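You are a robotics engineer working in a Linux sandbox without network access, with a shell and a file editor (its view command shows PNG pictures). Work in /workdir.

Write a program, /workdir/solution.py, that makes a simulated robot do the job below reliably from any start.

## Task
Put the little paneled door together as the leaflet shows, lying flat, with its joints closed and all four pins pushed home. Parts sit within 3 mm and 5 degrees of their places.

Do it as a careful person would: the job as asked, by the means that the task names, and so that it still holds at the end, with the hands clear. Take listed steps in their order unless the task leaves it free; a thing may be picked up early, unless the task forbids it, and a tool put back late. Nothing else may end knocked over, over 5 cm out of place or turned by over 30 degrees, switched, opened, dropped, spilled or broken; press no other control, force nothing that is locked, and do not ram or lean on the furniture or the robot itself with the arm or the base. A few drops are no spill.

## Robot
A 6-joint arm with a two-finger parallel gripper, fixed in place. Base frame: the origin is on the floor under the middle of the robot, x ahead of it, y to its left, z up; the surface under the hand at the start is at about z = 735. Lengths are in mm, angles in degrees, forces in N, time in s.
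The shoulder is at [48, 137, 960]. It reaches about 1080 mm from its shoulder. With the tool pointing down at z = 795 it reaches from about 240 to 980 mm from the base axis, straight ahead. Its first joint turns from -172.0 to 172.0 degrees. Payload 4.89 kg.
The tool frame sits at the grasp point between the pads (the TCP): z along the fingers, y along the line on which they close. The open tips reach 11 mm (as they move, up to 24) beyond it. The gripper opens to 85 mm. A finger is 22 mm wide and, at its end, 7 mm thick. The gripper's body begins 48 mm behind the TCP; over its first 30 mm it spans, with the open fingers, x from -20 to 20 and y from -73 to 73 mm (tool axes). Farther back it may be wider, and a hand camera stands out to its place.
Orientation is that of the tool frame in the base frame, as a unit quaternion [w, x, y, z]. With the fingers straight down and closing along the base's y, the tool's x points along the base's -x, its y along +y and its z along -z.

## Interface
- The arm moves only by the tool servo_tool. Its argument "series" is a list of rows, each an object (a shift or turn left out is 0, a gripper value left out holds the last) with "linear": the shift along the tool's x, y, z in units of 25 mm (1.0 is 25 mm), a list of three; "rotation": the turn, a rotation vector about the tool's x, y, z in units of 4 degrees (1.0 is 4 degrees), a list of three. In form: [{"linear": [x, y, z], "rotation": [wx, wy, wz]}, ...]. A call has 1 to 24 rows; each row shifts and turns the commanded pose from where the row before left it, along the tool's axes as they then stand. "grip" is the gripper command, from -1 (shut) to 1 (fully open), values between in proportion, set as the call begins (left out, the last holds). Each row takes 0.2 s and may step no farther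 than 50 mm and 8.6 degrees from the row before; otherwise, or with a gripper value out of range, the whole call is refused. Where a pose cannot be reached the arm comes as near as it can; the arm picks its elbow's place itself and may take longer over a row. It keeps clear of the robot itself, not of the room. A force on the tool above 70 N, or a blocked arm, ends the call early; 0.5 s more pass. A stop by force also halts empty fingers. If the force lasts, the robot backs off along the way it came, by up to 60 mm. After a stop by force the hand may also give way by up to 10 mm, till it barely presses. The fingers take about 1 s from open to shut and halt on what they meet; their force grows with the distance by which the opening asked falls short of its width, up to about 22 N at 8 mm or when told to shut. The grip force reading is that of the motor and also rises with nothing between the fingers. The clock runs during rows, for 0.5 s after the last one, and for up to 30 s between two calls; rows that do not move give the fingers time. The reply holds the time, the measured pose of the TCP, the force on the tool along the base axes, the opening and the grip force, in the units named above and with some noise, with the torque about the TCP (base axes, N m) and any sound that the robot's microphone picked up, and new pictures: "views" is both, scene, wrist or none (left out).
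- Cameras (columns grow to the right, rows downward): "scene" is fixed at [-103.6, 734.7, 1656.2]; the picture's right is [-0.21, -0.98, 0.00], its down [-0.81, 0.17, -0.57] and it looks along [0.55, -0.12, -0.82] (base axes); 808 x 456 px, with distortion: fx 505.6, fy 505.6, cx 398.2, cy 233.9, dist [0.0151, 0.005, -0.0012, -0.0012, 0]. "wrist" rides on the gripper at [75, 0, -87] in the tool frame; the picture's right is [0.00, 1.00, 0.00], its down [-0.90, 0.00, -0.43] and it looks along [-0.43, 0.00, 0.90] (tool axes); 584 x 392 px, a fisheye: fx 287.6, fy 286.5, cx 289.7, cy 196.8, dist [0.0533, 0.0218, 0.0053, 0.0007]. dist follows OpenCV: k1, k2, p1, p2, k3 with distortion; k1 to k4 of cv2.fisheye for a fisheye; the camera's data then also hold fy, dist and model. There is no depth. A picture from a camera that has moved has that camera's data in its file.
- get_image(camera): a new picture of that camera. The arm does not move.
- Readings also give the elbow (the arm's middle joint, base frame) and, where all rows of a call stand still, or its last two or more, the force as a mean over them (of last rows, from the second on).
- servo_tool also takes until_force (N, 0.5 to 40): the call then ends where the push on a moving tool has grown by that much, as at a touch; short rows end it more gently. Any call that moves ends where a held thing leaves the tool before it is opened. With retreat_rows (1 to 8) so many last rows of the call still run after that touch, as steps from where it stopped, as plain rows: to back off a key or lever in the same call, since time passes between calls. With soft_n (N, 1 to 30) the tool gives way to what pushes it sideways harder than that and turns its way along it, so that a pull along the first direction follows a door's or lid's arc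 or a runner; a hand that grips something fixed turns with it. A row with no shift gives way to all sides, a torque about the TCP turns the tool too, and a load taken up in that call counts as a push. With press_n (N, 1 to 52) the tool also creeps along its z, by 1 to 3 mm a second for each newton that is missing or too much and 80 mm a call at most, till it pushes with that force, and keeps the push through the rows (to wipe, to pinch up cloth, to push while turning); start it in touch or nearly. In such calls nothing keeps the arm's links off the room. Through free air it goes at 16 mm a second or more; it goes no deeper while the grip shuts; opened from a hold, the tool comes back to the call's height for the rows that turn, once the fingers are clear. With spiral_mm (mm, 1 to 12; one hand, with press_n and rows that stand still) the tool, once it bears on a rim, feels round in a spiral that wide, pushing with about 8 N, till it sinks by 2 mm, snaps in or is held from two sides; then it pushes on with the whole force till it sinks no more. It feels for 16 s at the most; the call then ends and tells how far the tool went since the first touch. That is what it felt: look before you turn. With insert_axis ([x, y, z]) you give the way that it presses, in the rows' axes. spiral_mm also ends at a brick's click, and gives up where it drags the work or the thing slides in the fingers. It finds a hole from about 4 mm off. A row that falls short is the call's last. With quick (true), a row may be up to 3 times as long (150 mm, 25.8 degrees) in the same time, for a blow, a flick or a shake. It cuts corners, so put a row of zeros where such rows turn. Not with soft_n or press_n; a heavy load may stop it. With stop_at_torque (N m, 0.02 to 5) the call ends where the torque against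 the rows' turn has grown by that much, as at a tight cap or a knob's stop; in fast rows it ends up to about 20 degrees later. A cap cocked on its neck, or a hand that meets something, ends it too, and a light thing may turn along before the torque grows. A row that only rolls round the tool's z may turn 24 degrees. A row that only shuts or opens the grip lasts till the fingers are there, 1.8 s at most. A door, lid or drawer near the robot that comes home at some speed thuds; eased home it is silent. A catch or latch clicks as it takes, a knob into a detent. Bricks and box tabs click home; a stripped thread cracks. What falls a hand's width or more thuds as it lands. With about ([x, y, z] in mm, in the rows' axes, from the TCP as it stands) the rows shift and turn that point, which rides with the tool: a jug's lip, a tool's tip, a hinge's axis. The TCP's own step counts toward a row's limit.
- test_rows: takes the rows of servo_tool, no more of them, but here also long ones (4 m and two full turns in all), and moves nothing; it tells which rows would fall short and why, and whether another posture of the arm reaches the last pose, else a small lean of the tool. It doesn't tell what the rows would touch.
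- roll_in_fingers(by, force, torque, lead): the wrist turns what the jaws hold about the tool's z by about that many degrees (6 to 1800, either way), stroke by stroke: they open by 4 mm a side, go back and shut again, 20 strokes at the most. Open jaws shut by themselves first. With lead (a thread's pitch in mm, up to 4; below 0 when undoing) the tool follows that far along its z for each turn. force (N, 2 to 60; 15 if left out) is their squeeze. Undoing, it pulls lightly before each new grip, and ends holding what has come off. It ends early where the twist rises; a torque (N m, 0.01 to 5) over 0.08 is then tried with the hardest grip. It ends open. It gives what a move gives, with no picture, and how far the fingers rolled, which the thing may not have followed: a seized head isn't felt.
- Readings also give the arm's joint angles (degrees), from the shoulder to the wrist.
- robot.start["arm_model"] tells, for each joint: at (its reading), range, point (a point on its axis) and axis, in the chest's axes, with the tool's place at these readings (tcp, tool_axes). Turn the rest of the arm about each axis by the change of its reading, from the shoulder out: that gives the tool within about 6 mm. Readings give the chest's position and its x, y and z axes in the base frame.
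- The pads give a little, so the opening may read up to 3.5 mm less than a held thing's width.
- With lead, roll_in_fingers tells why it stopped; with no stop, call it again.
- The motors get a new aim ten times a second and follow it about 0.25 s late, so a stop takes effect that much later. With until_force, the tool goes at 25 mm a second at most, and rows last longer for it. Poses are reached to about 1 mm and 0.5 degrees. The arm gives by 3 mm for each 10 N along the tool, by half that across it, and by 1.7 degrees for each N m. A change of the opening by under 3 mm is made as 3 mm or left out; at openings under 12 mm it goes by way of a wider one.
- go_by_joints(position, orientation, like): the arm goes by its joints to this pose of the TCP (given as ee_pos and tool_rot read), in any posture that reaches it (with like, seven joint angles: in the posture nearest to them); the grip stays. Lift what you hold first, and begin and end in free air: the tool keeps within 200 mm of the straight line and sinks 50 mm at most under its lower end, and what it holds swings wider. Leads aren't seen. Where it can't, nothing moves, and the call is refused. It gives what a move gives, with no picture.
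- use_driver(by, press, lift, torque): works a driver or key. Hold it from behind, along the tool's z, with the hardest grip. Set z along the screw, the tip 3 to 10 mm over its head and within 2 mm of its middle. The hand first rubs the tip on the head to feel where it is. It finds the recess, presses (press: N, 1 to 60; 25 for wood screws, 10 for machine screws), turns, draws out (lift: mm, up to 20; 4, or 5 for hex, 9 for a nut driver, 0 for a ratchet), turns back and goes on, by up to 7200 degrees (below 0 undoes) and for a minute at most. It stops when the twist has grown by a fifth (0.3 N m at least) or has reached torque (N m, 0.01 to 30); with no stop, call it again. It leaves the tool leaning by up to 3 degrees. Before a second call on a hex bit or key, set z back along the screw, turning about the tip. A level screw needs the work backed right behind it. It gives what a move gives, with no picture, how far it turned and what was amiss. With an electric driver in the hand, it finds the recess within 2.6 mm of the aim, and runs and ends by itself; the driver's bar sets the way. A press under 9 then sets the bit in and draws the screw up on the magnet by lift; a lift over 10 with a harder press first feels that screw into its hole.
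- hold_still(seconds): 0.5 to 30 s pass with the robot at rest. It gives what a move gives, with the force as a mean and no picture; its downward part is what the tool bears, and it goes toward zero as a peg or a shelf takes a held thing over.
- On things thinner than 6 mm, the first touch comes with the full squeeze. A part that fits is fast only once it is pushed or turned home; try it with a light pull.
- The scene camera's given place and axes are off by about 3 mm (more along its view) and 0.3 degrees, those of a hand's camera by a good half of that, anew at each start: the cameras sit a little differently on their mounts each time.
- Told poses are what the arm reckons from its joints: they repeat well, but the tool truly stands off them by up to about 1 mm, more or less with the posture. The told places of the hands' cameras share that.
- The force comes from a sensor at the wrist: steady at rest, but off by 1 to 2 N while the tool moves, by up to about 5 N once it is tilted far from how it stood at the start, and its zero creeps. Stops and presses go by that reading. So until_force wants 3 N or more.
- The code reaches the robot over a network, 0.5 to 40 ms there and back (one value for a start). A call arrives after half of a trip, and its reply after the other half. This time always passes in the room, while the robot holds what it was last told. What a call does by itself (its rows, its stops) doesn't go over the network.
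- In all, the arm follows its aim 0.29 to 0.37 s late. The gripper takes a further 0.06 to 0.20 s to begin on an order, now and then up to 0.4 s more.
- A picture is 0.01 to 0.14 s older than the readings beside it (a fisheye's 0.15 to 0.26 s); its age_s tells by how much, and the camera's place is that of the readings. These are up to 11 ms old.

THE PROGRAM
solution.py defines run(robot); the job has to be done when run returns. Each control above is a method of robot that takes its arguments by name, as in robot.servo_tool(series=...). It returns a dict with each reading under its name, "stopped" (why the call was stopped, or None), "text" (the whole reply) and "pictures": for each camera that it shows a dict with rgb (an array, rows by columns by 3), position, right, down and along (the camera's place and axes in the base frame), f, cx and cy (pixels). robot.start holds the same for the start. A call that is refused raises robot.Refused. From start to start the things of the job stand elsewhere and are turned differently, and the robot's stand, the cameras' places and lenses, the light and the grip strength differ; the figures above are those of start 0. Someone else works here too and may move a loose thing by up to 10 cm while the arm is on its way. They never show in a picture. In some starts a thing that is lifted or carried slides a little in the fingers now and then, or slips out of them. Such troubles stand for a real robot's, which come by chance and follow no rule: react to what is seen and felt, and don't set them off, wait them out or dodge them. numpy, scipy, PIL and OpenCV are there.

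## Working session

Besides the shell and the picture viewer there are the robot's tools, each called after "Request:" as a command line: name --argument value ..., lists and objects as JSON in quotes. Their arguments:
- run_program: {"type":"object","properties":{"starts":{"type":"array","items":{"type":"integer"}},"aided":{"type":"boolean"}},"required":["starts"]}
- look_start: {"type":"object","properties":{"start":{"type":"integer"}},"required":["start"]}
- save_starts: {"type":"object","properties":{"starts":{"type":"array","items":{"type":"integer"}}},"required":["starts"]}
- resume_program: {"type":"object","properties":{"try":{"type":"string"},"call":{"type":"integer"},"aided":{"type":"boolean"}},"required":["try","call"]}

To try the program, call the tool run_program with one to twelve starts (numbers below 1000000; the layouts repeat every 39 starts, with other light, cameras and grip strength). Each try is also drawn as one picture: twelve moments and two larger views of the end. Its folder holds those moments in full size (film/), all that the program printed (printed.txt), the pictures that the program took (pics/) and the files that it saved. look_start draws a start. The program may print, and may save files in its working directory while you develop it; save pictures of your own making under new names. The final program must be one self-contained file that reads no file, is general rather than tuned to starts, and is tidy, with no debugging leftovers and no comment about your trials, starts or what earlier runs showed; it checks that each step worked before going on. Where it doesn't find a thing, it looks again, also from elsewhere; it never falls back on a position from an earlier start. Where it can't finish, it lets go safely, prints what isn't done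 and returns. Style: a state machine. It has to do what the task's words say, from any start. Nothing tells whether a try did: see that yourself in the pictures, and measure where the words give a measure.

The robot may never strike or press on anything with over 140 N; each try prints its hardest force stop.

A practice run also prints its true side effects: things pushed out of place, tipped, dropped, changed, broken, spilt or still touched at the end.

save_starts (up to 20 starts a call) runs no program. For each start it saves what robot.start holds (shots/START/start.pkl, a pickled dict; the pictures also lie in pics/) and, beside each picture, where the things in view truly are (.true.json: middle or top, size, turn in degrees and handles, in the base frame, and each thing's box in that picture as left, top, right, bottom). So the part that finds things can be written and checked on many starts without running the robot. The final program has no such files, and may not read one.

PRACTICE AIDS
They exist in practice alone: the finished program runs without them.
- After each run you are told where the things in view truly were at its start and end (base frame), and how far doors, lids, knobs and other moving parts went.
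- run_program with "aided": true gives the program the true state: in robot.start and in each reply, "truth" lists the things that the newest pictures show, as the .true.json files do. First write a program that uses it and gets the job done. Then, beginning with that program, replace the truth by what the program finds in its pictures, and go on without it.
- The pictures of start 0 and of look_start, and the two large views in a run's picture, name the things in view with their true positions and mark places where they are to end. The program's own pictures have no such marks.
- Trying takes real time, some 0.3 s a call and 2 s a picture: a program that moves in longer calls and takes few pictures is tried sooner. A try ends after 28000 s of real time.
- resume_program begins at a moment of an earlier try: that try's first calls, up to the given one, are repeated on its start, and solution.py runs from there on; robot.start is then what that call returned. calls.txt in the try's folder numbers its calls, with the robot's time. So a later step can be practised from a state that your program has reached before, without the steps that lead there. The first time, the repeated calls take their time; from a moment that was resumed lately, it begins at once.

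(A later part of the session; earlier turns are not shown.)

View /workdir/runs/044_start80/film.png

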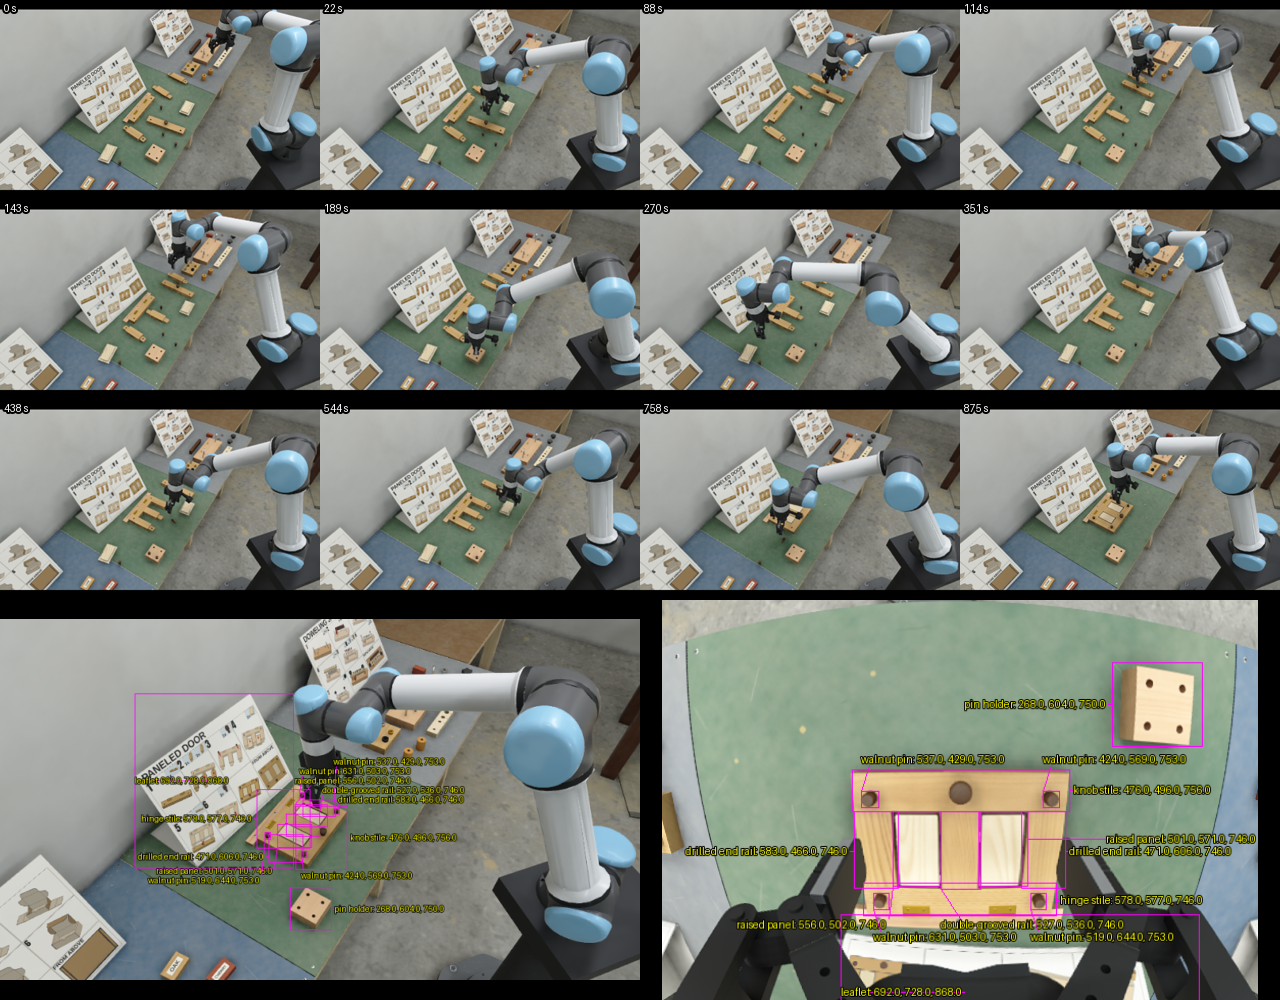

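Request:
run_program --starts '[87,88,89,90,91,92,93,94,95,96,97,98]'

```text
start 87: the program ran to its end; ended at 544 s after 286 calls; force stops 0; side effects: none; picture: runs/045_start87/film.png
truly, at the start (base frame, mm): knob stile middle [370.0, 510.0, 756.0], turned 123.0 degrees; drilled end rail middle [490.0, 843.0, 746.0], turned -46.0 degrees; drilled end rail middle [745.0, 416.0, 746.0], turned -45.0 degrees; double-grooved rail middle [567.0, 547.0, 746.0], turned -143.0 degrees; raised panel middle [315.0, 863.0, 746.0], turned 41.0 degrees; raised panel middle [563.0, 400.0, 746.0], turned -65.0 degrees; walnut pin middle [187.0, 699.0, 751.0], turned 160.0 degrees; walnut pin middle [391.0, 391.0, 751.0], turned 56.0 degrees; walnut pin middle [444.0, 602.0, 751.0], turned -176.0 degrees; walnut pin middle [523.0, 778.0, 751.0], turned -70.0 degrees; turned spacer middle [688.0, 187.0, 755.0], turned -51.0 degrees; large drill bushing middle [772.0, 230.0, 757.0], turned -51.0 degrees; medium drill bushing middle [794.0, 274.0, 757.0], turned -51.0 degrees; turned spacer middle [721.0, 121.0, 755.0], turned -51.0 degrees; small drill bushing middle [799.0, 197.0, 757.0], turned -51.0 degrees; small drill bushing middle [820.0, 241.0, 757.0], turned -51.0 degrees
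truly, at the end (base frame, mm): knob stile middle [478.0, 565.0, 756.0], turned 129.0 degrees; drilled end rail middle [472.0, 676.0, 746.0], turned -51.0 degrees; drilled end rail middle [584.0, 535.0, 746.0], turned 129.0 degrees; double-grooved rail middle [528.0, 606.0, 746.0], turned -51.0 degrees; raised panel middle [501.0, 641.0, 746.0], turned -51.0 degrees; raised panel middle [557.0, 571.0, 746.0], turned -51.0 degrees; walnut pin middle [425.0, 638.0, 753.0], turned 108.0 degrees; walnut pin middle [538.0, 497.0, 753.0], turned 65.0 degrees; walnut pin middle [519.0, 713.0, 753.0], turned -175.0 degrees; walnut pin middle [631.0, 573.0, 753.0], turned -76.0 degrees; hinge stile middle [579.0, 646.0, 746.0], turned -51.0 degrees; pin holder middle [268.0, 674.0, 750.0], turned -51.0 degrees; leaflet middle [750.0, 741.0, 868.0], turned -48.0 degrees
truly, parts that move: brown mailer right inner wall turns from 90 (shut) to 0 (open) degrees: -0 at the start, -0 to -0 on the way, -0 at the end; brown mailer right wall top turns from 90 (shut) to 0 (open) degrees: -0 at the start, -0 to -0 on the way, -0 at the end; brown mailer right lid wing turns from 90 (shut) to 0 (open) degrees: 0 at the start, 0 to 0 on the way, 0 at the end; brown mailer right back ear turns from 90 (shut) to 0 (open) degrees: 0 at the start, 0 to 0 on the way, 0 at the end; brown mailer right outer wall turns from 90 (shut) to 0 (open) degrees: -0 at the start, -0 to -0 on the way, -0 at the end
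The door is put together.

start 88: the program ran to its end; ended at 655 s after 336 calls; force stops 0; side effects: none; picture: runs/045_start88/film.png
truly, at the start (base frame, mm): knob stile middle [461.0, 436.0, 756.0], turned 14.0 degrees; drilled end rail middle [328.0, 768.0, 746.0], turned 132.0 degrees; drilled end rail middle [568.0, 287.0, 746.0], turned -52.0 degrees; double-grooved rail middle [342.0, 508.0, 746.0], turned -43.0 degrees; raised panel middle [422.0, 901.0, 746.0], turned 71.0 degrees; raised panel middle [662.0, 422.0, 746.0], turned -94.0 degrees; walnut pin middle [110.0, 722.0, 751.0], turned -178.0 degrees; walnut pin middle [364.0, 599.0, 751.0], turned -76.0 degrees; walnut pin middle [439.0, 599.0, 751.0], turned 46.0 degrees; walnut pin middle [214.0, 571.0, 751.0], turned 169.0 degrees; pin holder middle [197.0, 675.0, 750.0], turned -51.0 degrees
truly, at the end (base frame, mm): knob stile middle [406.0, 566.0, 756.0], turned 129.0 degrees; drilled end rail middle [401.0, 677.0, 746.0], turned -52.0 degrees; drilled end rail middle [513.0, 536.0, 746.0], turned 129.0 degrees; double-grooved rail middle [457.0, 606.0, 746.0], turned -51.0 degrees; raised panel middle [430.0, 642.0, 746.0], turned 129.0 degrees; raised panel middle [486.0, 571.0, 746.0], turned -52.0 degrees; walnut pin middle [467.0, 499.0, 753.0], turned 145.0 degrees; walnut pin middle [448.0, 715.0, 753.0], turned -89.0 degrees; walnut pin middle [354.0, 639.0, 753.0], turned 32.0 degrees; walnut pin middle [560.0, 573.0, 753.0], turned 141.0 degrees; hinge stile middle [508.0, 647.0, 746.0], turned -51.0 degrees; pin holder middle [198.0, 674.0, 750.0], turned -52.0 degrees; leaflet middle [676.0, 711.0, 868.0], turned -51.0 degrees
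truly, parts that move: brown mailer right inner wall turns from 90 (shut) to 0 (open) degrees: -0 at the start, -0 to -0 on the way, -0 at the end; brown mailer right wall top turns from 90 (shut) to 0 (open) degrees: -0 at the start, -0 to -0 on the way, -0 at the end; brown mailer right lid wing turns from 90 (shut) to 0 (open) degrees: 0 at the start, 0 to 0 on the way, 0 at the end; brown mailer right front ear turns from 90 (shut) to 0 (open) degrees: -0 at the start, -0 to -0 on the way, -0 at the end
While pinning the hinge side: a move ended early (stopped in row 4: the held thing left the tool; the commanded pose is now the measured one).
The door is put together.

start 89: the program ran to its end; ended at 624 s after 310 calls; force stops 0; side effects: none; picture: runs/045_start89/film.png
truly, at the start (base frame, mm): knob stile middle [418.0, 423.0, 756.0], turned 120.0 degrees; drilled end rail middle [443.0, 659.0, 746.0], turned -45.0 degrees; drilled end rail middle [667.0, 268.0, 746.0], turned 131.0 degrees; double-grooved rail middle [537.0, 512.0, 746.0], turned 76.0 degrees; raised panel middle [518.0, 838.0, 746.0], turned 59.0 degrees; raised panel middle [582.0, 326.0, 746.0], turned -34.0 degrees; walnut pin middle [242.0, 744.0, 751.0], turned 51.0 degrees; walnut pin middle [460.0, 580.0, 751.0], turned 167.0 degrees; walnut pin middle [403.0, 695.0, 751.0], turned -118.0 degrees; walnut pin middle [390.0, 805.0, 751.0], turned -155.0 degrees; turned spacer middle [723.0, 152.0, 755.0], turned -51.0 degrees; turned spacer middle [756.0, 86.0, 755.0], turned -51.0 degrees; large drill bushing middle [808.0, 195.0, 757.0], turned -51.0 degrees; small drill bushing middle [834.0, 162.0, 757.0], turned -51.0 degrees; bushing holder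 middle [838.0, 192.0, 748.0], turned -51.0 degrees; medium drill bushing middle [829.0, 239.0, 757.0], turned -51.0 degrees
truly, at the end (base frame, mm): knob stile middle [513.0, 529.0, 756.0], turned 128.0 degrees; drilled end rail middle [620.0, 500.0, 746.0], turned 129.0 degrees; drilled end rail middle [508.0, 641.0, 746.0], turned -51.0 degrees; double-grooved rail middle [564.0, 570.0, 746.0], turned 129.0 degrees; raised panel middle [536.0, 606.0, 746.0], turned 129.0 degrees; raised panel middle [593.0, 535.0, 746.0], turned -51.0 degrees; walnut pin middle [573.0, 462.0, 753.0], turned 30.0 degrees; walnut pin middle [460.0, 603.0, 753.0], turned 168.0 degrees; walnut pin middle [667.0, 537.0, 753.0], turned -139.0 degrees; walnut pin middle [554.0, 678.0, 753.0], turned -176.0 degrees; hinge stile middle [615.0, 611.0, 746.0], turned -51.0 degrees; pin holder middle [303.0, 639.0, 750.0], turned -52.0 degrees; leaflet middle [783.0, 671.0, 868.0], turned -44.0 degrees
truly, parts that move: brown mailer right inner wall turns from 90 (shut) to 0 (open) degrees: -0 at the start, -0 to -0 on the way, -0 at the end; brown mailer right wall top turns from 90 (shut) to 0 (open) degrees: -0 at the start, -0 to -0 on the way, -0 at the end; brown mailer right lid wing turns from 90 (shut) to 0 (open) degrees: 0 at the start, 0 to 0 on the way, 0 at the end; brown mailer right back ear turns from 90 (shut) to 0 (open) degrees: 0 at the start, 0 to 0 on the way, 0 at the end; brown mailer right outer wall turns from 90 (shut) to 0 (open) degrees: -0 at the start, -0 to -0 on the way, -0 at the end
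The door is put together.

start 90: the program ran to its end; ended at 526 s after 275 calls; force stops 0; side effects: none; picture: runs/045_start90/film.png
truly, at the start (base frame, mm): knob stile middle [467.0, 603.0, 756.0], turned 83.0 degrees; drilled end rail middle [424.0, 799.0, 746.0], turned -33.0 degrees; drilled end rail middle [697.0, 558.0, 746.0], turned 137.0 degrees; double-grooved rail middle [724.0, 396.0, 746.0], turned 127.0 degrees; raised panel middle [394.0, 964.0, 746.0], turned 138.0 degrees; raised panel middle [559.0, 423.0, 746.0], turned 177.0 degrees; walnut pin middle [418.0, 416.0, 751.0], turned 59.0 degrees; walnut pin middle [372.0, 858.0, 751.0], turned -35.0 degrees; walnut pin middle [226.0, 798.0, 751.0], turned -124.0 degrees; walnut pin middle [313.0, 964.0, 751.0], turned 33.0 degrees; pin holder middle [268.0, 745.0, 750.0], turned -51.0 degrees
truly, at the end (base frame, mm): knob stile middle [478.0, 636.0, 756.0], turned 129.0 degrees; drilled end rail middle [472.0, 747.0, 746.0], turned -52.0 degrees; drilled end rail middle [584.0, 606.0, 746.0], turned 129.0 degrees; double-grooved rail middle [529.0, 676.0, 746.0], turned 129.0 degrees; raised panel middle [501.0, 712.0, 746.0], turned 128.0 degrees; raised panel middle [557.0, 641.0, 746.0], turned 128.0 degrees; walnut pin middle [631.0, 643.0, 753.0], turned 68.0 degrees; walnut pin middle [519.0, 784.0, 753.0], turned -57.0 degrees; walnut pin middle [426.0, 710.0, 753.0], turned 168.0 degrees; walnut pin middle [537.0, 568.0, 753.0], turned -3.0 degrees; hinge stile middle [579.0, 717.0, 746.0], turned -51.0 degrees; pin holder middle [268.0, 745.0, 750.0], turned -51.0 degrees; leaflet middle [739.0, 845.0, 868.0], turned -51.0 degrees
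truly, parts that move: brown mailer right inner wall turns from 90 (shut) to 0 (open) degrees: -0 at the start, -0 to -0 on the way, -0 at the end; brown mailer right wall top turns from 90 (shut) to 0 (open) degrees: -0 at the start, -0 to -0 on the way, -0 at the end; brown mailer right outer wall turns from 90 (shut) to 0 (open) degrees: -0 at the start, -0 to -0 on the way, -0 at the end; brown mailer right lid wing turns from 90 (shut) to 0 (open) degrees: 0 at the start, 0 to 0 on the way, 0 at the end; brown mailer right back ear turns from 90 (shut) to 0 (open) degrees: 0 at the start, 0 to 0 on the way, 0 at the end
The door is put together.

start 91: the program ran to its end; ended at 610 s after 304 calls; force stops 0; side effects: none; picture: runs/045_start91/film.png
truly, at the start (base frame, mm): knob stile middle [440.0, 532.0, 756.0], turned -138.0 degrees; drilled end rail middle [425.0, 740.0, 746.0], turned -35.0 degrees; drilled end rail middle [649.0, 412.0, 746.0], turned 60.0 degrees; double-grooved rail middle [511.0, 465.0, 746.0], turned 151.0 degrees; raised panel middle [257.0, 830.0, 746.0], turned -11.0 degrees; raised panel middle [546.0, 310.0, 746.0], turned 117.0 degrees; walnut pin middle [343.0, 578.0, 751.0], turned -101.0 degrees; walnut pin middle [405.0, 623.0, 751.0], turned -1.0 degrees; walnut pin middle [299.0, 612.0, 751.0], turned -155.0 degrees; walnut pin middle [319.0, 724.0, 751.0], turned -48.0 degrees; turned spacer middle [688.0, 187.0, 755.0], turned -51.0 degrees; turned spacer middle [721.0, 121.0, 755.0], turned -51.0 degrees
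truly, at the end (base frame, mm): knob stile middle [477.0, 565.0, 756.0], turned 128.0 degrees; drilled end rail middle [472.0, 676.0, 746.0], turned -51.0 degrees; drilled end rail middle [584.0, 535.0, 746.0], turned 129.0 degrees; double-grooved rail middle [528.0, 606.0, 746.0], turned 129.0 degrees; raised panel middle [502.0, 641.0, 746.0], turned -52.0 degrees; raised panel middle [557.0, 572.0, 746.0], turned 129.0 degrees; walnut pin middle [632.0, 573.0, 753.0], turned -107.0 degrees; walnut pin middle [537.0, 497.0, 753.0], turned 3.0 degrees; walnut pin middle [425.0, 639.0, 753.0], turned 138.0 degrees; walnut pin middle [519.0, 713.0, 753.0], turned -70.0 degrees; hinge stile middle [579.0, 646.0, 746.0], turned -52.0 degrees; pin holder middle [269.0, 674.0, 750.0], turned -51.0 degrees; leaflet middle [699.0, 793.0, 868.0], turned -52.0 degrees
truly, parts that move: brown mailer right inner wall turns from 90 (shut) to 0 (open) degrees: -0 at the start, -0 to -0 on the way, -0 at the end; brown mailer right wall top turns from 90 (shut) to 0 (open) degrees: -0 at the start, -0 to -0 on the way, -0 at the end; brown mailer right outer wall turns from 90 (shut) to 0 (open) degrees: -0 at the start, -0 to -0 on the way, -0 at the end; brown mailer right back ear turns from 90 (shut) to 0 (open) degrees: 0 at the start, 0 to 0 on the way, 0 at the end
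The door is put together.

start 92: the program ran to its end; ended at 767 s after 388 calls; force stops 0; side effects: none; picture: runs/045_start92/film.png
truly, at the start (base frame, mm): knob stile middle [574.0, 420.0, 756.0], turned -154.0 degrees; drilled end rail middle [491.0, 887.0, 746.0], turned -59.0 degrees; drilled end rail middle [844.0, 304.0, 746.0], turned 139.0 degrees; double-grooved rail middle [766.0, 421.0, 746.0], turned -76.0 degrees; raised panel middle [506.0, 701.0, 746.0], turned -174.0 degrees; raised panel middle [716.0, 230.0, 746.0], turned -44.0 degrees; walnut pin middle [380.0, 493.0, 751.0], turned -113.0 degrees; walnut pin middle [421.0, 767.0, 751.0], turned 48.0 degrees; walnut pin middle [328.0, 740.0, 751.0], turned -5.0 degrees; walnut pin middle [388.0, 731.0, 751.0], turned 151.0 degrees; pin holder middle [374.0, 639.0, 750.0], turned -51.0 degrees
truly, at the end (base frame, mm): knob stile middle [583.0, 530.0, 756.0], turned 129.0 degrees; drilled end rail middle [578.0, 641.0, 746.0], turned -52.0 degrees; drilled end rail middle [690.0, 500.0, 746.0], turned 129.0 degrees; double-grooved rail middle [634.0, 571.0, 746.0], turned -52.0 degrees; raised panel middle [607.0, 607.0, 746.0], turned 129.0 degrees; raised panel middle [663.0, 536.0, 746.0], turned -52.0 degrees; walnut pin middle [737.0, 538.0, 753.0], turned -120.0 degrees; walnut pin middle [625.0, 678.0, 753.0], turned 27.0 degrees; walnut pin middle [644.0, 463.0, 753.0], turned -26.0 degrees; walnut pin middle [531.0, 603.0, 753.0], turned -104.0 degrees; hinge stile middle [685.0, 611.0, 746.0], turned -51.0 degrees; pin holder middle [374.0, 639.0, 750.0], turned -51.0 degrees; leaflet middle [805.0, 732.0, 868.0], turned -52.0 degrees
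truly, parts that move: brown mailer right inner wall turns from 90 (shut) to 0 (open) degrees: -0 at the start, -0 to -0 on the way, -0 at the end; brown mailer right wall top turns from 90 (shut) to 0 (open) degrees: -0 at the start, -0 to -0 on the way, -0 at the end; brown mailer right back ear turns from 90 (shut) to 0 (open) degrees: 0 at the start, 0 to 0 on the way, 0 at the end; brown mailer right lid wing turns from 90 (shut) to 0 (open) degrees: 0 at the start, 0 to 0 on the way, 0 at the end; brown mailer right outer wall turns from 90 (shut) to 0 (open) degrees: -0 at the start, -0 to -0 on the way, -0 at the end
While fitting the three rails: a move ended early (stopped in row 4: the held thing left the tool; the commanded pose is now the measured one).
While fitting the three rails: a move ended early (stopped in row 4: the held thing left the tool; the commanded pose is now the measured one).
While fitting the three rails: a move ended early (stopped in row 4: the held thing left the tool; the commanded pose is now the measured one).
While pinning the knob side: a move ended early (stopped in row 6: the held thing left the tool; the commanded pose is now the measured one).
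The door is put together.

start 93: the program ran to its end; ended at 2634 s after 1056 calls; force stops 0; side effects: door pin1 on the floor; picture: runs/045_start93/film.png
truly, at the start (base frame, mm): knob stile middle [359.0, 575.0, 756.0], turned -60.0 degrees; drilled end rail middle [359.0, 822.0, 746.0], turned -45.0 degrees; drilled end rail middle [602.0, 384.0, 746.0], turned 114.0 degrees; double-grooved rail middle [506.0, 586.0, 746.0], turned 26.0 degrees; raised panel middle [229.0, 878.0, 746.0], turned 13.0 degrees; raised panel middle [700.0, 523.0, 746.0], turned -125.0 degrees; walnut pin middle [143.0, 809.0, 751.0], turned -1.0 degrees; walnut pin middle [193.0, 787.0, 751.0], turned 144.0 degrees; walnut pin middle [210.0, 638.0, 751.0], turned -121.0 degrees; walnut pin middle [423.0, 950.0, 751.0], turned 71.0 degrees; turned spacer middle [653.0, 222.0, 755.0], turned -51.0 degrees; hinge stile middle [543.0, 682.0, 746.0], turned -51.0 degrees; large drill bushing middle [737.0, 265.0, 757.0], turned -51.0 degrees; medium drill bushing middle [758.0, 309.0, 757.0], turned -51.0 degrees; turned spacer middle [686.0, 157.0, 755.0], turned -51.0 degrees; small drill bushing middle [785.0, 276.0, 757.0], turned -52.0 degrees
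truly, at the end (base frame, mm): knob stile middle [442.0, 600.0, 756.0], turned 129.0 degrees; drilled end rail middle [437.0, 712.0, 746.0], turned -51.0 degrees; drilled end rail middle [549.0, 571.0, 746.0], turned 128.0 degrees; double-grooved rail middle [493.0, 641.0, 746.0], turned -51.0 degrees; raised panel middle [465.0, 677.0, 746.0], turned -52.0 degrees; walnut pin middle [116.0, 271.0, 7.0], turned -66.0 degrees; walnut pin middle [484.0, 749.0, 753.0], turned 22.0 degrees; walnut pin middle [390.0, 674.0, 753.0], turned -143.0 degrees; cherry sample middle [147.0, 962.0, 743.0], turned -55.0 degrees; pin holder middle [233.0, 710.0, 750.0], turned -51.0 degrees; oak sample middle [198.0, 1059.0, 743.0], turned -46.0 degrees; brown mailer right inner wall middle [54.0, 1010.0, 736.0], turned to -0.0 degrees (shut 90.0, open 0.0); brown mailer right wall top middle [36.0, 1033.0, 736.0], turned to -0.0 degrees (shut 90.0, open 0.0); brown mailer right outer wall middle [17.0, 1056.0, 736.0], turned to -0.0 degrees (shut 90.0, open 0.0); brown mailer right back ear middle [72.0, 1110.0, 736.0], turned to 0.0 degrees (shut 90.0, open 0.0); brown mailer right lid wing middle [127.0, 1167.0, 736.0], turned to 0.0 degrees (shut 90.0, open 0.0)
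truly, parts that move: brown mailer right inner wall turns from 90 (shut) to 0 (open) degrees: -0 at the start, -0 to -0 on the way, -0 at the end; brown mailer right lid wing turns from 90 (shut) to 0 (open) degrees: 0 at the start, 0 to 0 on the way, 0 at the end; brown mailer right wall top turns from 90 (shut) to 0 (open) degrees: -0 at the start, -0 to -0 on the way, -0 at the end; brown mailer right outer wall turns from 90 (shut) to 0 (open) degrees: -0 at the start, -0 to -0 on the way, -0 at the end; brown mailer right back ear turns from 90 (shut) to 0 (open) degrees: 0 at the start, 0 to 0 on the way, 0 at the end; brown mailer right front ear turns from 90 (shut) to 0 (open) degrees: -0 at the start, -0 to -0 on the way, -0 at the end; brown mailer back wall turns from 90 (shut) to 0 (open) degrees: -0 at the start, -0 to -0 on the way, -0 at the end
While pinning the hinge side: a move ended early (stopped in row 7: the held thing left the tool; the commanded pose is now the measured one).
While sliding in the two panels: a move ended early (stopped in row 21: the held thing left the tool; the commanded pose is now the measured one).
While pinning the knob side: a move ended early (stopped in row 24: the held thing left the tool; the commanded pose is now the measured one).
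While pinning the knob side: a pin is not to be seen.
While pinning the knob side: a pin is not to be seen.
While pinning the knob side: a pin is not to be seen.
While pinning the knob side: a pin is not to be seen.
While pinning the knob side: a pin is not to be seen.
While pinning the knob side: a pin is not to be seen.
While pinning the knob side: a pin is not to be seen.
While pinning the knob side: a pin is not to be seen.
While pinning the knob side: a pin is not to be seen.
Not done: pin

start 94: the program ran to its end; ended at 631 s after 304 calls; force stops 0; side effects: none; picture: runs/045_start94/film.png
truly, at the start (base frame, mm): knob stile middle [266.0, 465.0, 756.0], turned 133.0 degrees; drilled end rail middle [362.0, 549.0, 746.0], turned -13.0 degrees; drilled end rail middle [651.0, 400.0, 746.0], turned 130.0 degrees; double-grooved rail middle [557.0, 492.0, 746.0], turned -34.0 degrees; raised panel middle [163.0, 868.0, 746.0], turned -71.0 degrees; raised panel middle [436.0, 290.0, 746.0], turned 126.0 degrees; walnut pin middle [335.0, 771.0, 751.0], turned 144.0 degrees; walnut pin middle [218.0, 692.0, 751.0], turned 1.0 degrees; walnut pin middle [234.0, 794.0, 751.0], turned 105.0 degrees; walnut pin middle [286.0, 741.0, 751.0], turned -98.0 degrees; turned spacer middle [546.0, 187.0, 755.0], turned -51.0 degrees; large drill bushing middle [631.0, 230.0, 757.0], turned -51.0 degrees; medium drill bushing middle [652.0, 274.0, 757.0], turned -51.0 degrees; small drill bushing middle [657.0, 197.0, 757.0], turned -51.0 degrees; turned spacer middle [580.0, 121.0, 755.0], turned -51.0 degrees; small drill bushing middle [679.0, 241.0, 757.0], turned -52.0 degrees
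truly, at the end (base frame, mm): knob stile middle [335.0, 566.0, 756.0], turned 128.0 degrees; drilled end rail middle [442.0, 536.0, 746.0], turned 128.0 degrees; drilled end rail middle [330.0, 677.0, 746.0], turned -52.0 degrees; double-grooved rail middle [386.0, 607.0, 746.0], turned -52.0 degrees; raised panel middle [358.0, 642.0, 746.0], turned -51.0 degrees; raised panel middle [415.0, 572.0, 746.0], turned 129.0 degrees; walnut pin middle [489.0, 573.0, 753.0], turned 122.0 degrees; walnut pin middle [283.0, 640.0, 753.0], turned -20.0 degrees; walnut pin middle [395.0, 499.0, 753.0], turned 161.0 degrees; walnut pin middle [377.0, 714.0, 753.0], turned -120.0 degrees; hinge stile middle [437.0, 647.0, 746.0], turned -51.0 degrees; pin holder middle [127.0, 675.0, 750.0], turned -51.0 degrees; leaflet middle [524.0, 819.0, 868.0], turned -50.0 degrees
truly, parts that move: brown mailer right inner wall turns from 90 (shut) to 0 (open) degrees: -0 at the start, -0 to -0 on the way, -0 at the end; brown mailer right wall top turns from 90 (shut) to 0 (open) degrees: -0 at the start, -0 to -0 on the way, -0 at the end; brown mailer right back ear turns from 90 (shut) to 0 (open) degrees: 0 at the start, 0 to 0 on the way, 0 at the end
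While pinning the knob side: a move ended early (stopped in row 15: the held thing left the tool; the commanded pose is now the measured one).
The door is put together.

start 95: the program ran to its end; ended at 1149 s after 289 calls; force stops 0; side effects: door knob stile on the floor; picture: runs/045_start95/film.png
truly, at the start (base frame, mm): knob stile middle [444.0, 609.0, 756.0], turned 135.0 degrees; drilled end rail middle [353.0, 779.0, 746.0], turned -59.0 degrees; drilled end rail middle [641.0, 476.0, 746.0], turned 66.0 degrees; double-grooved rail middle [296.0, 593.0, 746.0], turned -21.0 degrees; raised panel middle [330.0, 928.0, 746.0], turned -31.0 degrees; raised panel middle [397.0, 516.0, 746.0], turned 137.0 degrees; walnut pin middle [255.0, 873.0, 751.0], turned 26.0 degrees; walnut pin middle [120.0, 764.0, 751.0], turned 9.0 degrees; walnut pin middle [516.0, 479.0, 751.0], turned -99.0 degrees; walnut pin middle [224.0, 836.0, 751.0], turned 113.0 degrees; pin holder middle [233.0, 710.0, 750.0], turned -51.0 degrees; cherry sample middle [147.0, 962.0, 743.0], turned -54.0 degrees
truly, at the end (base frame, mm): knob stile middle [-354.0, 395.0, 21.0], turned -173.0 degrees; drilled end rail middle [353.0, 779.0, 746.0], turned -59.0 degrees; drilled end rail middle [641.0, 476.0, 746.0], turned 66.0 degrees; raised panel middle [330.0, 928.0, 746.0], turned -31.0 degrees; raised panel middle [397.0, 516.0, 746.0], turned 137.0 degrees; walnut pin middle [255.0, 873.0, 751.0], turned 26.0 degrees; walnut pin middle [516.0, 479.0, 751.0], turned -99.0 degrees; walnut pin middle [224.0, 836.0, 751.0], turned 113.0 degrees; turned spacer middle [652.0, 222.0, 755.0], turned -51.0 degrees; large drill bushing middle [737.0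, 265.0, 757.0], turned -51.0 degrees; turned spacer middle [686.0, 157.0, 755.0], turned -51.0 degrees; medium drill bushing middle [758.0, 309.0, 757.0], turned -51.0 degrees; small drill bushing middle [763.0, 233.0, 757.0], turned -51.0 degrees; bushing holder middle [767.0, 263.0, 748.0], turned -51.0 degrees; small drill bushing middle [785.0, 276.0, 757.0], turned -51.0 degrees; medium drill bushing middle [811.0, 243.0, 757.0], turned -51.0 degrees
truly, parts that move: brown mailer right inner wall turns from 90 (shut) to 0 (open) degrees: -0 at the start, -0 to -0 on the way, -0 at the end; brown mailer right wall top turns from 90 (shut) to 0 (open) degrees: -0 at the start, -0 to -0 on the way, -0 at the end; brown mailer right outer wall turns from 90 (shut) to 0 (open) degrees: -0 at the start, -0 to -0 on the way, -0 at the end
While fitting the three rails: a move ended early (stopped in row 9: the held thing left the tool; the commanded pose is now the measured one).
While finding the parts: the knob stile is not to be seen.
While finding the parts: the knob stile is not to be seen.
While finding the parts: the knob stile is not to be seen.
While finding the parts: the knob stile is not to be seen.
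While finding the parts: the knob stile is not to be seen.
While finding the parts: the knob stile is not to be seen.
While finding the parts: the knob stile is not to be seen.
While finding the parts: the knob stile is not to be seen.
While finding the parts: the knob stile is not to be seen.
Not done: middle rail, end rail, end rail, panel, panel, knob stile, pin, pin, pin, pin

start 96: the program ran to its end; ended at 612 s after 305 calls; force stops 0; side effects: none; picture: runs/045_start96/film.png
truly, at the start (base frame, mm): knob stile middle [609.0, 459.0, 756.0], turned -145.0 degrees; drilled end rail middle [516.0, 603.0, 746.0], turned -32.0 degrees; drilled end rail middle [838.0, 324.0, 746.0], turned -45.0 degrees; double-grooved rail middle [786.0, 462.0, 746.0], turned -32.0 degrees; raised panel middle [550.0, 778.0, 746.0], turned -35.0 degrees; raised panel middle [629.0, 343.0, 746.0], turned 128.0 degrees; walnut pin middle [433.0, 520.0, 751.0], turned -105.0 degrees; walnut pin middle [561.0, 558.0, 751.0], turned 63.0 degrees; walnut pin middle [336.0, 569.0, 751.0], turned -55.0 degrees; walnut pin middle [511.0, 477.0, 751.0], turned 63.0 degrees; turned spacer middle [794.0, 152.0, 755.0], turned -51.0 degrees; turned spacer middle [827.0, 86.0, 755.0], turned -51.0 degrees
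truly, at the end (base frame, mm): knob stile middle [583.0, 529.0, 756.0], turned 129.0 degrees; drilled end rail middle [577.0, 641.0, 746.0], turned -51.0 degrees; drilled end rail middle [690.0, 500.0, 746.0], turned 129.0 degrees; double-grooved rail middle [634.0, 571.0, 746.0], turned -51.0 degrees; raised panel middle [605.0, 606.0, 746.0], turned -51.0 degrees; raised panel middle [662.0, 536.0, 746.0], turned 129.0 degrees; walnut pin middle [530.0, 602.0, 753.0], turned -117.0 degrees; walnut pin middle [624.0, 679.0, 753.0], turned 49.0 degrees; walnut pin middle [643.0, 462.0, 753.0], turned -61.0 degrees; walnut pin middle [736.0, 538.0, 753.0], turned 71.0 degrees; hinge stile middle [684.0, 612.0, 746.0], turned -51.0 degrees; pin holder middle [374.0, 639.0, 750.0], turned -52.0 degrees; leaflet middle [920.0, 636.0, 868.0], turned -51.0 degrees
truly, parts that move: brown mailer right inner wall turns from 90 (shut) to 0 (open) degrees: -0 at the start, -0 to -0 on the way, -0 at the end; brown mailer right wall top turns from 90 (shut) to 0 (open) degrees: -0 at the start, -0 to -0 on the way, -0 at the end
The door is put together.

start 97: the program ran to its end; ended at 636 s after 321 calls; force stops 0; side effects: none; picture: runs/045_start97/film.png
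truly, at the start (base frame, mm): knob stile middle [374.0, 424.0, 756.0], turned 130.0 degrees; drilled end rail middle [490.0, 764.0, 746.0], turned -44.0 degrees; drilled end rail middle [731.0, 298.0, 746.0], turned 166.0 degrees; double-grooved rail middle [560.0, 376.0, 746.0], turned -39.0 degrees; raised panel middle [282.0, 783.0, 746.0], turned -15.0 degrees; raised panel middle [569.0, 236.0, 746.0], turned -7.0 degrees; walnut pin middle [403.0, 686.0, 751.0], turned -131.0 degrees; walnut pin middle [499.0, 530.0, 751.0], turned -116.0 degrees; walnut pin middle [395.0, 757.0, 751.0], turned -172.0 degrees; walnut pin middle [492.0, 386.0, 751.0], turned -26.0 degrees; hinge stile middle [578.0, 576.0, 746.0], turned -51.0 degrees; pin holder middle [268.0, 604.0, 750.0], turned -51.0 degrees; leaflet middle [753.0, 616.0, 868.0], turned -46.0 degrees
truly, at the end (base frame, mm): knob stile middle [477.0, 494.0, 756.0], turned 128.0 degrees; drilled end rail middle [472.0, 605.0, 746.0], turned -51.0 degrees; drilled end rail middle [584.0, 464.0, 746.0], turned 129.0 degrees; double-grooved rail middle [528.0, 535.0, 746.0], turned -51.0 degrees; raised panel middle [502.0, 570.0, 746.0], turned -51.0 degrees; raised panel middle [557.0, 500.0, 746.0], turned -51.0 degrees; walnut pin middle [632.0, 502.0, 753.0], turned -153.0 degrees; walnut pin middle [537.0, 426.0, 753.0], turned -115.0 degrees; walnut pin middle [520.0, 643.0, 753.0], turned 167.0 degrees; walnut pin middle [425.0, 567.0, 753.0], turned -8.0 degrees; hinge stile middle [579.0, 575.0, 746.0], turned -51.0 degrees; pin holder middle [269.0, 603.0, 750.0], turned -51.0 degrees; leaflet middle [753.0, 616.0, 868.0], turned -46.0 degrees
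truly, parts that move: brown mailer right inner wall turns from 90 (shut) to 0 (open) degrees: -0 at the start, -0 to -0 on the way, -0 at the end; brown mailer right wall top turns from 90 (shut) to 0 (open) degrees: -0 at the start, -0 to -0 on the way, -0 at the end; brown mailer right back ear turns from 90 (shut) to 0 (open) degrees: 0 at the start, 0 to 0 on the way, 0 at the end
While fitting the three rails: the fingers meet something on their way down.
The door is put together.

start 98: the program ran to its end; ended at 586 s after 299 calls; force stops 0; side effects: none; picture: runs/045_start98/film.png
truly, at the start (base frame, mm): knob stile middle [528.0, 502.0, 756.0], turned -44.0 degrees; drilled end rail middle [438.0, 704.0, 746.0], turned -120.0 degrees; drilled end rail middle [780.0, 281.0, 746.0], turned 2.0 degrees; double-grooved rail middle [676.0, 362.0, 746.0], turned -32.0 degrees; raised panel middle [218.0, 641.0, 746.0], turned 129.0 degrees; raised panel middle [587.0, 227.0, 746.0], turned 7.0 degrees; walnut pin middle [447.0, 820.0, 751.0], turned -13.0 degrees; walnut pin middle [422.0, 391.0, 751.0], turned -47.0 degrees; walnut pin middle [422.0, 454.0, 751.0], turned -88.0 degrees; walnut pin middle [378.0, 342.0, 751.0], turned 66.0 degrees
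truly, at the end (base frame, mm): knob stile middle [512.0, 460.0, 756.0], turned 129.0 degrees; drilled end rail middle [507.0, 571.0, 746.0], turned -52.0 degrees; drilled end rail middle [619.0, 430.0, 746.0], turned 128.0 degrees; double-grooved rail middle [563.0, 500.0, 746.0], turned -52.0 degrees; raised panel middle [536.0, 535.0, 746.0], turned 129.0 degrees; raised panel middle [591.0, 466.0, 746.0], turned -52.0 degrees; walnut pin middle [554.0, 608.0, 753.0], turned -34.0 degrees; walnut pin middle [460.0, 534.0, 753.0], turned -29.0 degrees; walnut pin middle [666.0, 467.0, 753.0], turned -94.0 degrees; walnut pin middle [572.0, 393.0, 753.0], turned 74.0 degrees; hinge stile middle [614.0, 541.0, 746.0], turned -51.0 degrees; pin holder middle [303.0, 569.0, 750.0], turned -52.0 degrees; leaflet middle [780.0, 624.0, 868.0], turned -47.0 degrees
truly, parts that move: brown mailer right inner wall turns from 90 (shut) to 0 (open) degrees: -0 at the start, -0 to -0 on the way, -0 at the end; brown mailer right wall top turns from 90 (shut) to 0 (open) degrees: -0 at the start, -0 to -0 on the way, -0 at the end; brown mailer right lid wing turns from 90 (shut) to 0 (open) degrees: 0 at the start, 0 to 0 on the way, 0 at the end; brown mailer right front ear turns from 90 (shut) to 0 (open) degrees: -0 at the start, -0 to -0 on the way, -0 at the end
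The door is put together.
```

View /workdir/runs/045_start95/film.png

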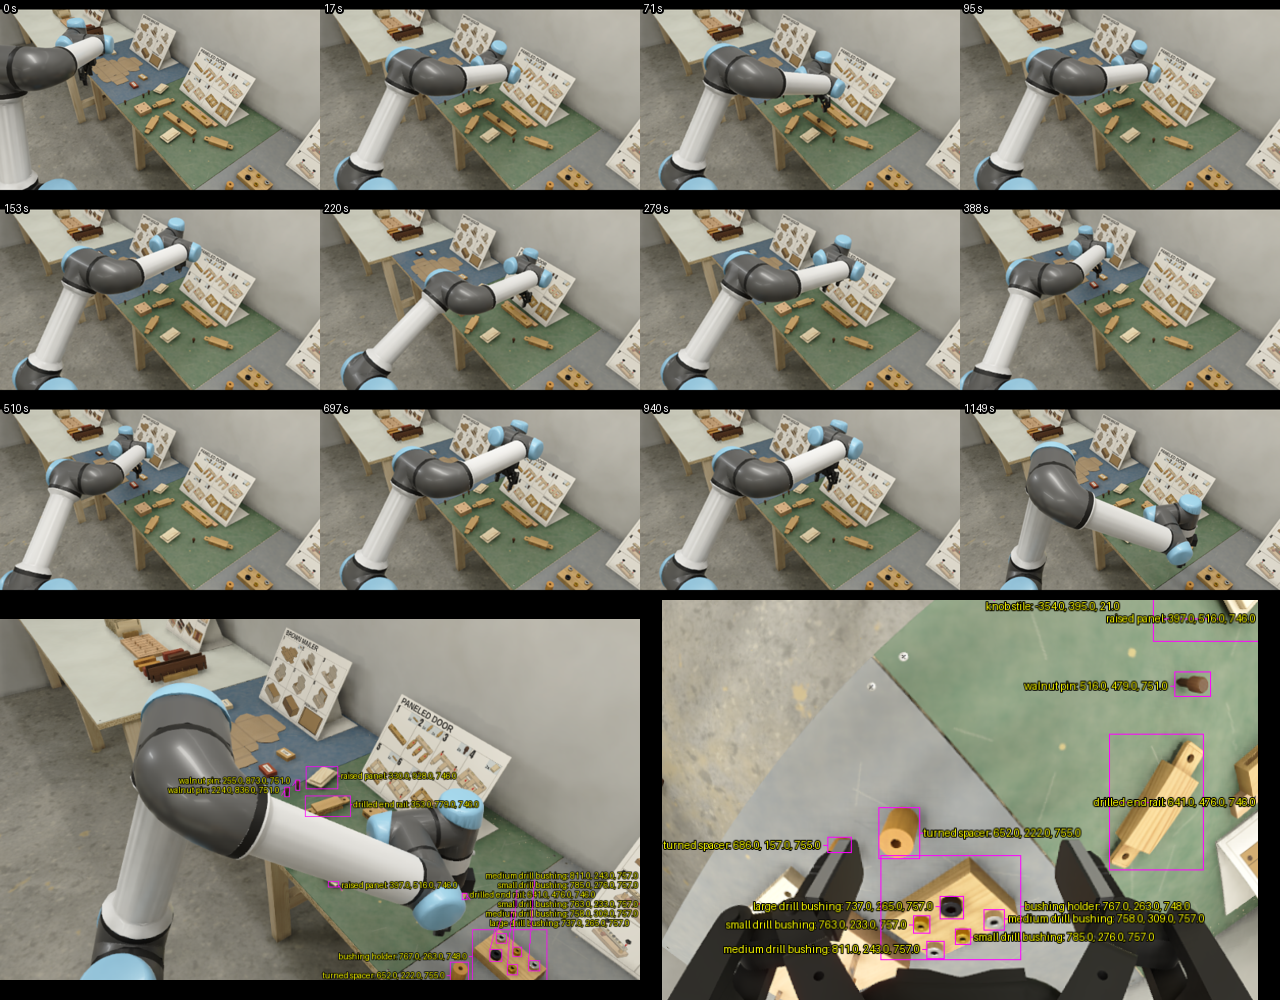

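```bash
cd /workdir
sed -n 20,60p runs/045_start95/calls.txt | tr '\n' ';'; ls runs/045_start95/pics | grep png | head -24 | tr '\n' ' '; ls runs/045_start95/film; cat runs/045_start95/pics/003_wrist.json
```

```text
20 71.0 s servo_tool;21 71.8 s servo_tool;22 73.9 s servo_tool;23 76.4 s servo_tool;24 77.9 s servo_tool;25 79.4 s servo_tool;26 81.9 s servo_tool;27 83.4 s servo_tool;28 84.3 s servo_tool;29 86.4 s servo_tool;30 87.3 s servo_tool;31 89.7 s servo_tool;32 90.6 s servo_tool;33 94.5 s servo_tool;34 95.4 s servo_tool;35 98.5 s servo_tool;36 99.4 s servo_tool;37 101.4 s servo_tool;38 102.2 s servo_tool;39 105.4 s servo_tool;40 106.3 s servo_tool;41 110.2 s servo_tool;42 111.1 s servo_tool;43 145.7 s servo_tool;44 146.6 s servo_tool;45 148.7 s servo_tool;46 149.6 s servo_tool;47 152.5 s servo_tool;48 153.4 s servo_tool;49 158.9 s servo_tool;50 159.8 s servo_tool;51 165.3 s servo_tool;52 166.4 s servo_tool;53 167.3 s servo_tool;54 170.9 s servo_tool;55 171.8 s servo_tool;56 174.3 s servo_tool;57 175.2 s servo_tool;58 208.1 s servo_tool;59 209.0 s servo_tool;60 211.5 s servo_tool;000_scene.png 000_wrist.png 001_scene.png 003_wrist.png 006_wrist.png 009_wrist.png 011_wrist.png 014_wrist.png 017_wrist.png 019_wrist.png 022_wrist.png 025_wrist.png 028_wrist.png 039_wrist.png 042_wrist.png 045_wrist.png 047_wrist.png 050_wrist.png 052_wrist.png 055_wrist.png 058_wrist.png 060_wrist.png 062_wrist.png 065_wrist.png 00_0s.png
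01_17s.png
02_71s.png
03_95s.png
04_153s.png
05_220s.png
06_279s.png
07_388s.png
08_510s.png
09_697s.png
10_940s.png
11_1149s.png
{"position": [495.0, 551.7, 1145.4], "right": [-0.6506, 0.7594, -0.0011], "down": [0.7465, 0.6398, 0.1828], "along": [0.1394, 0.1181, -0.9832], "f": 287.6, "cx": 289.7, "cy": 196.8, "fy": 286.5, "dist": [0.0533, 0.0218, 0.0053, 0.0007], "model": "fisheye", "age_s": 0.22}
```

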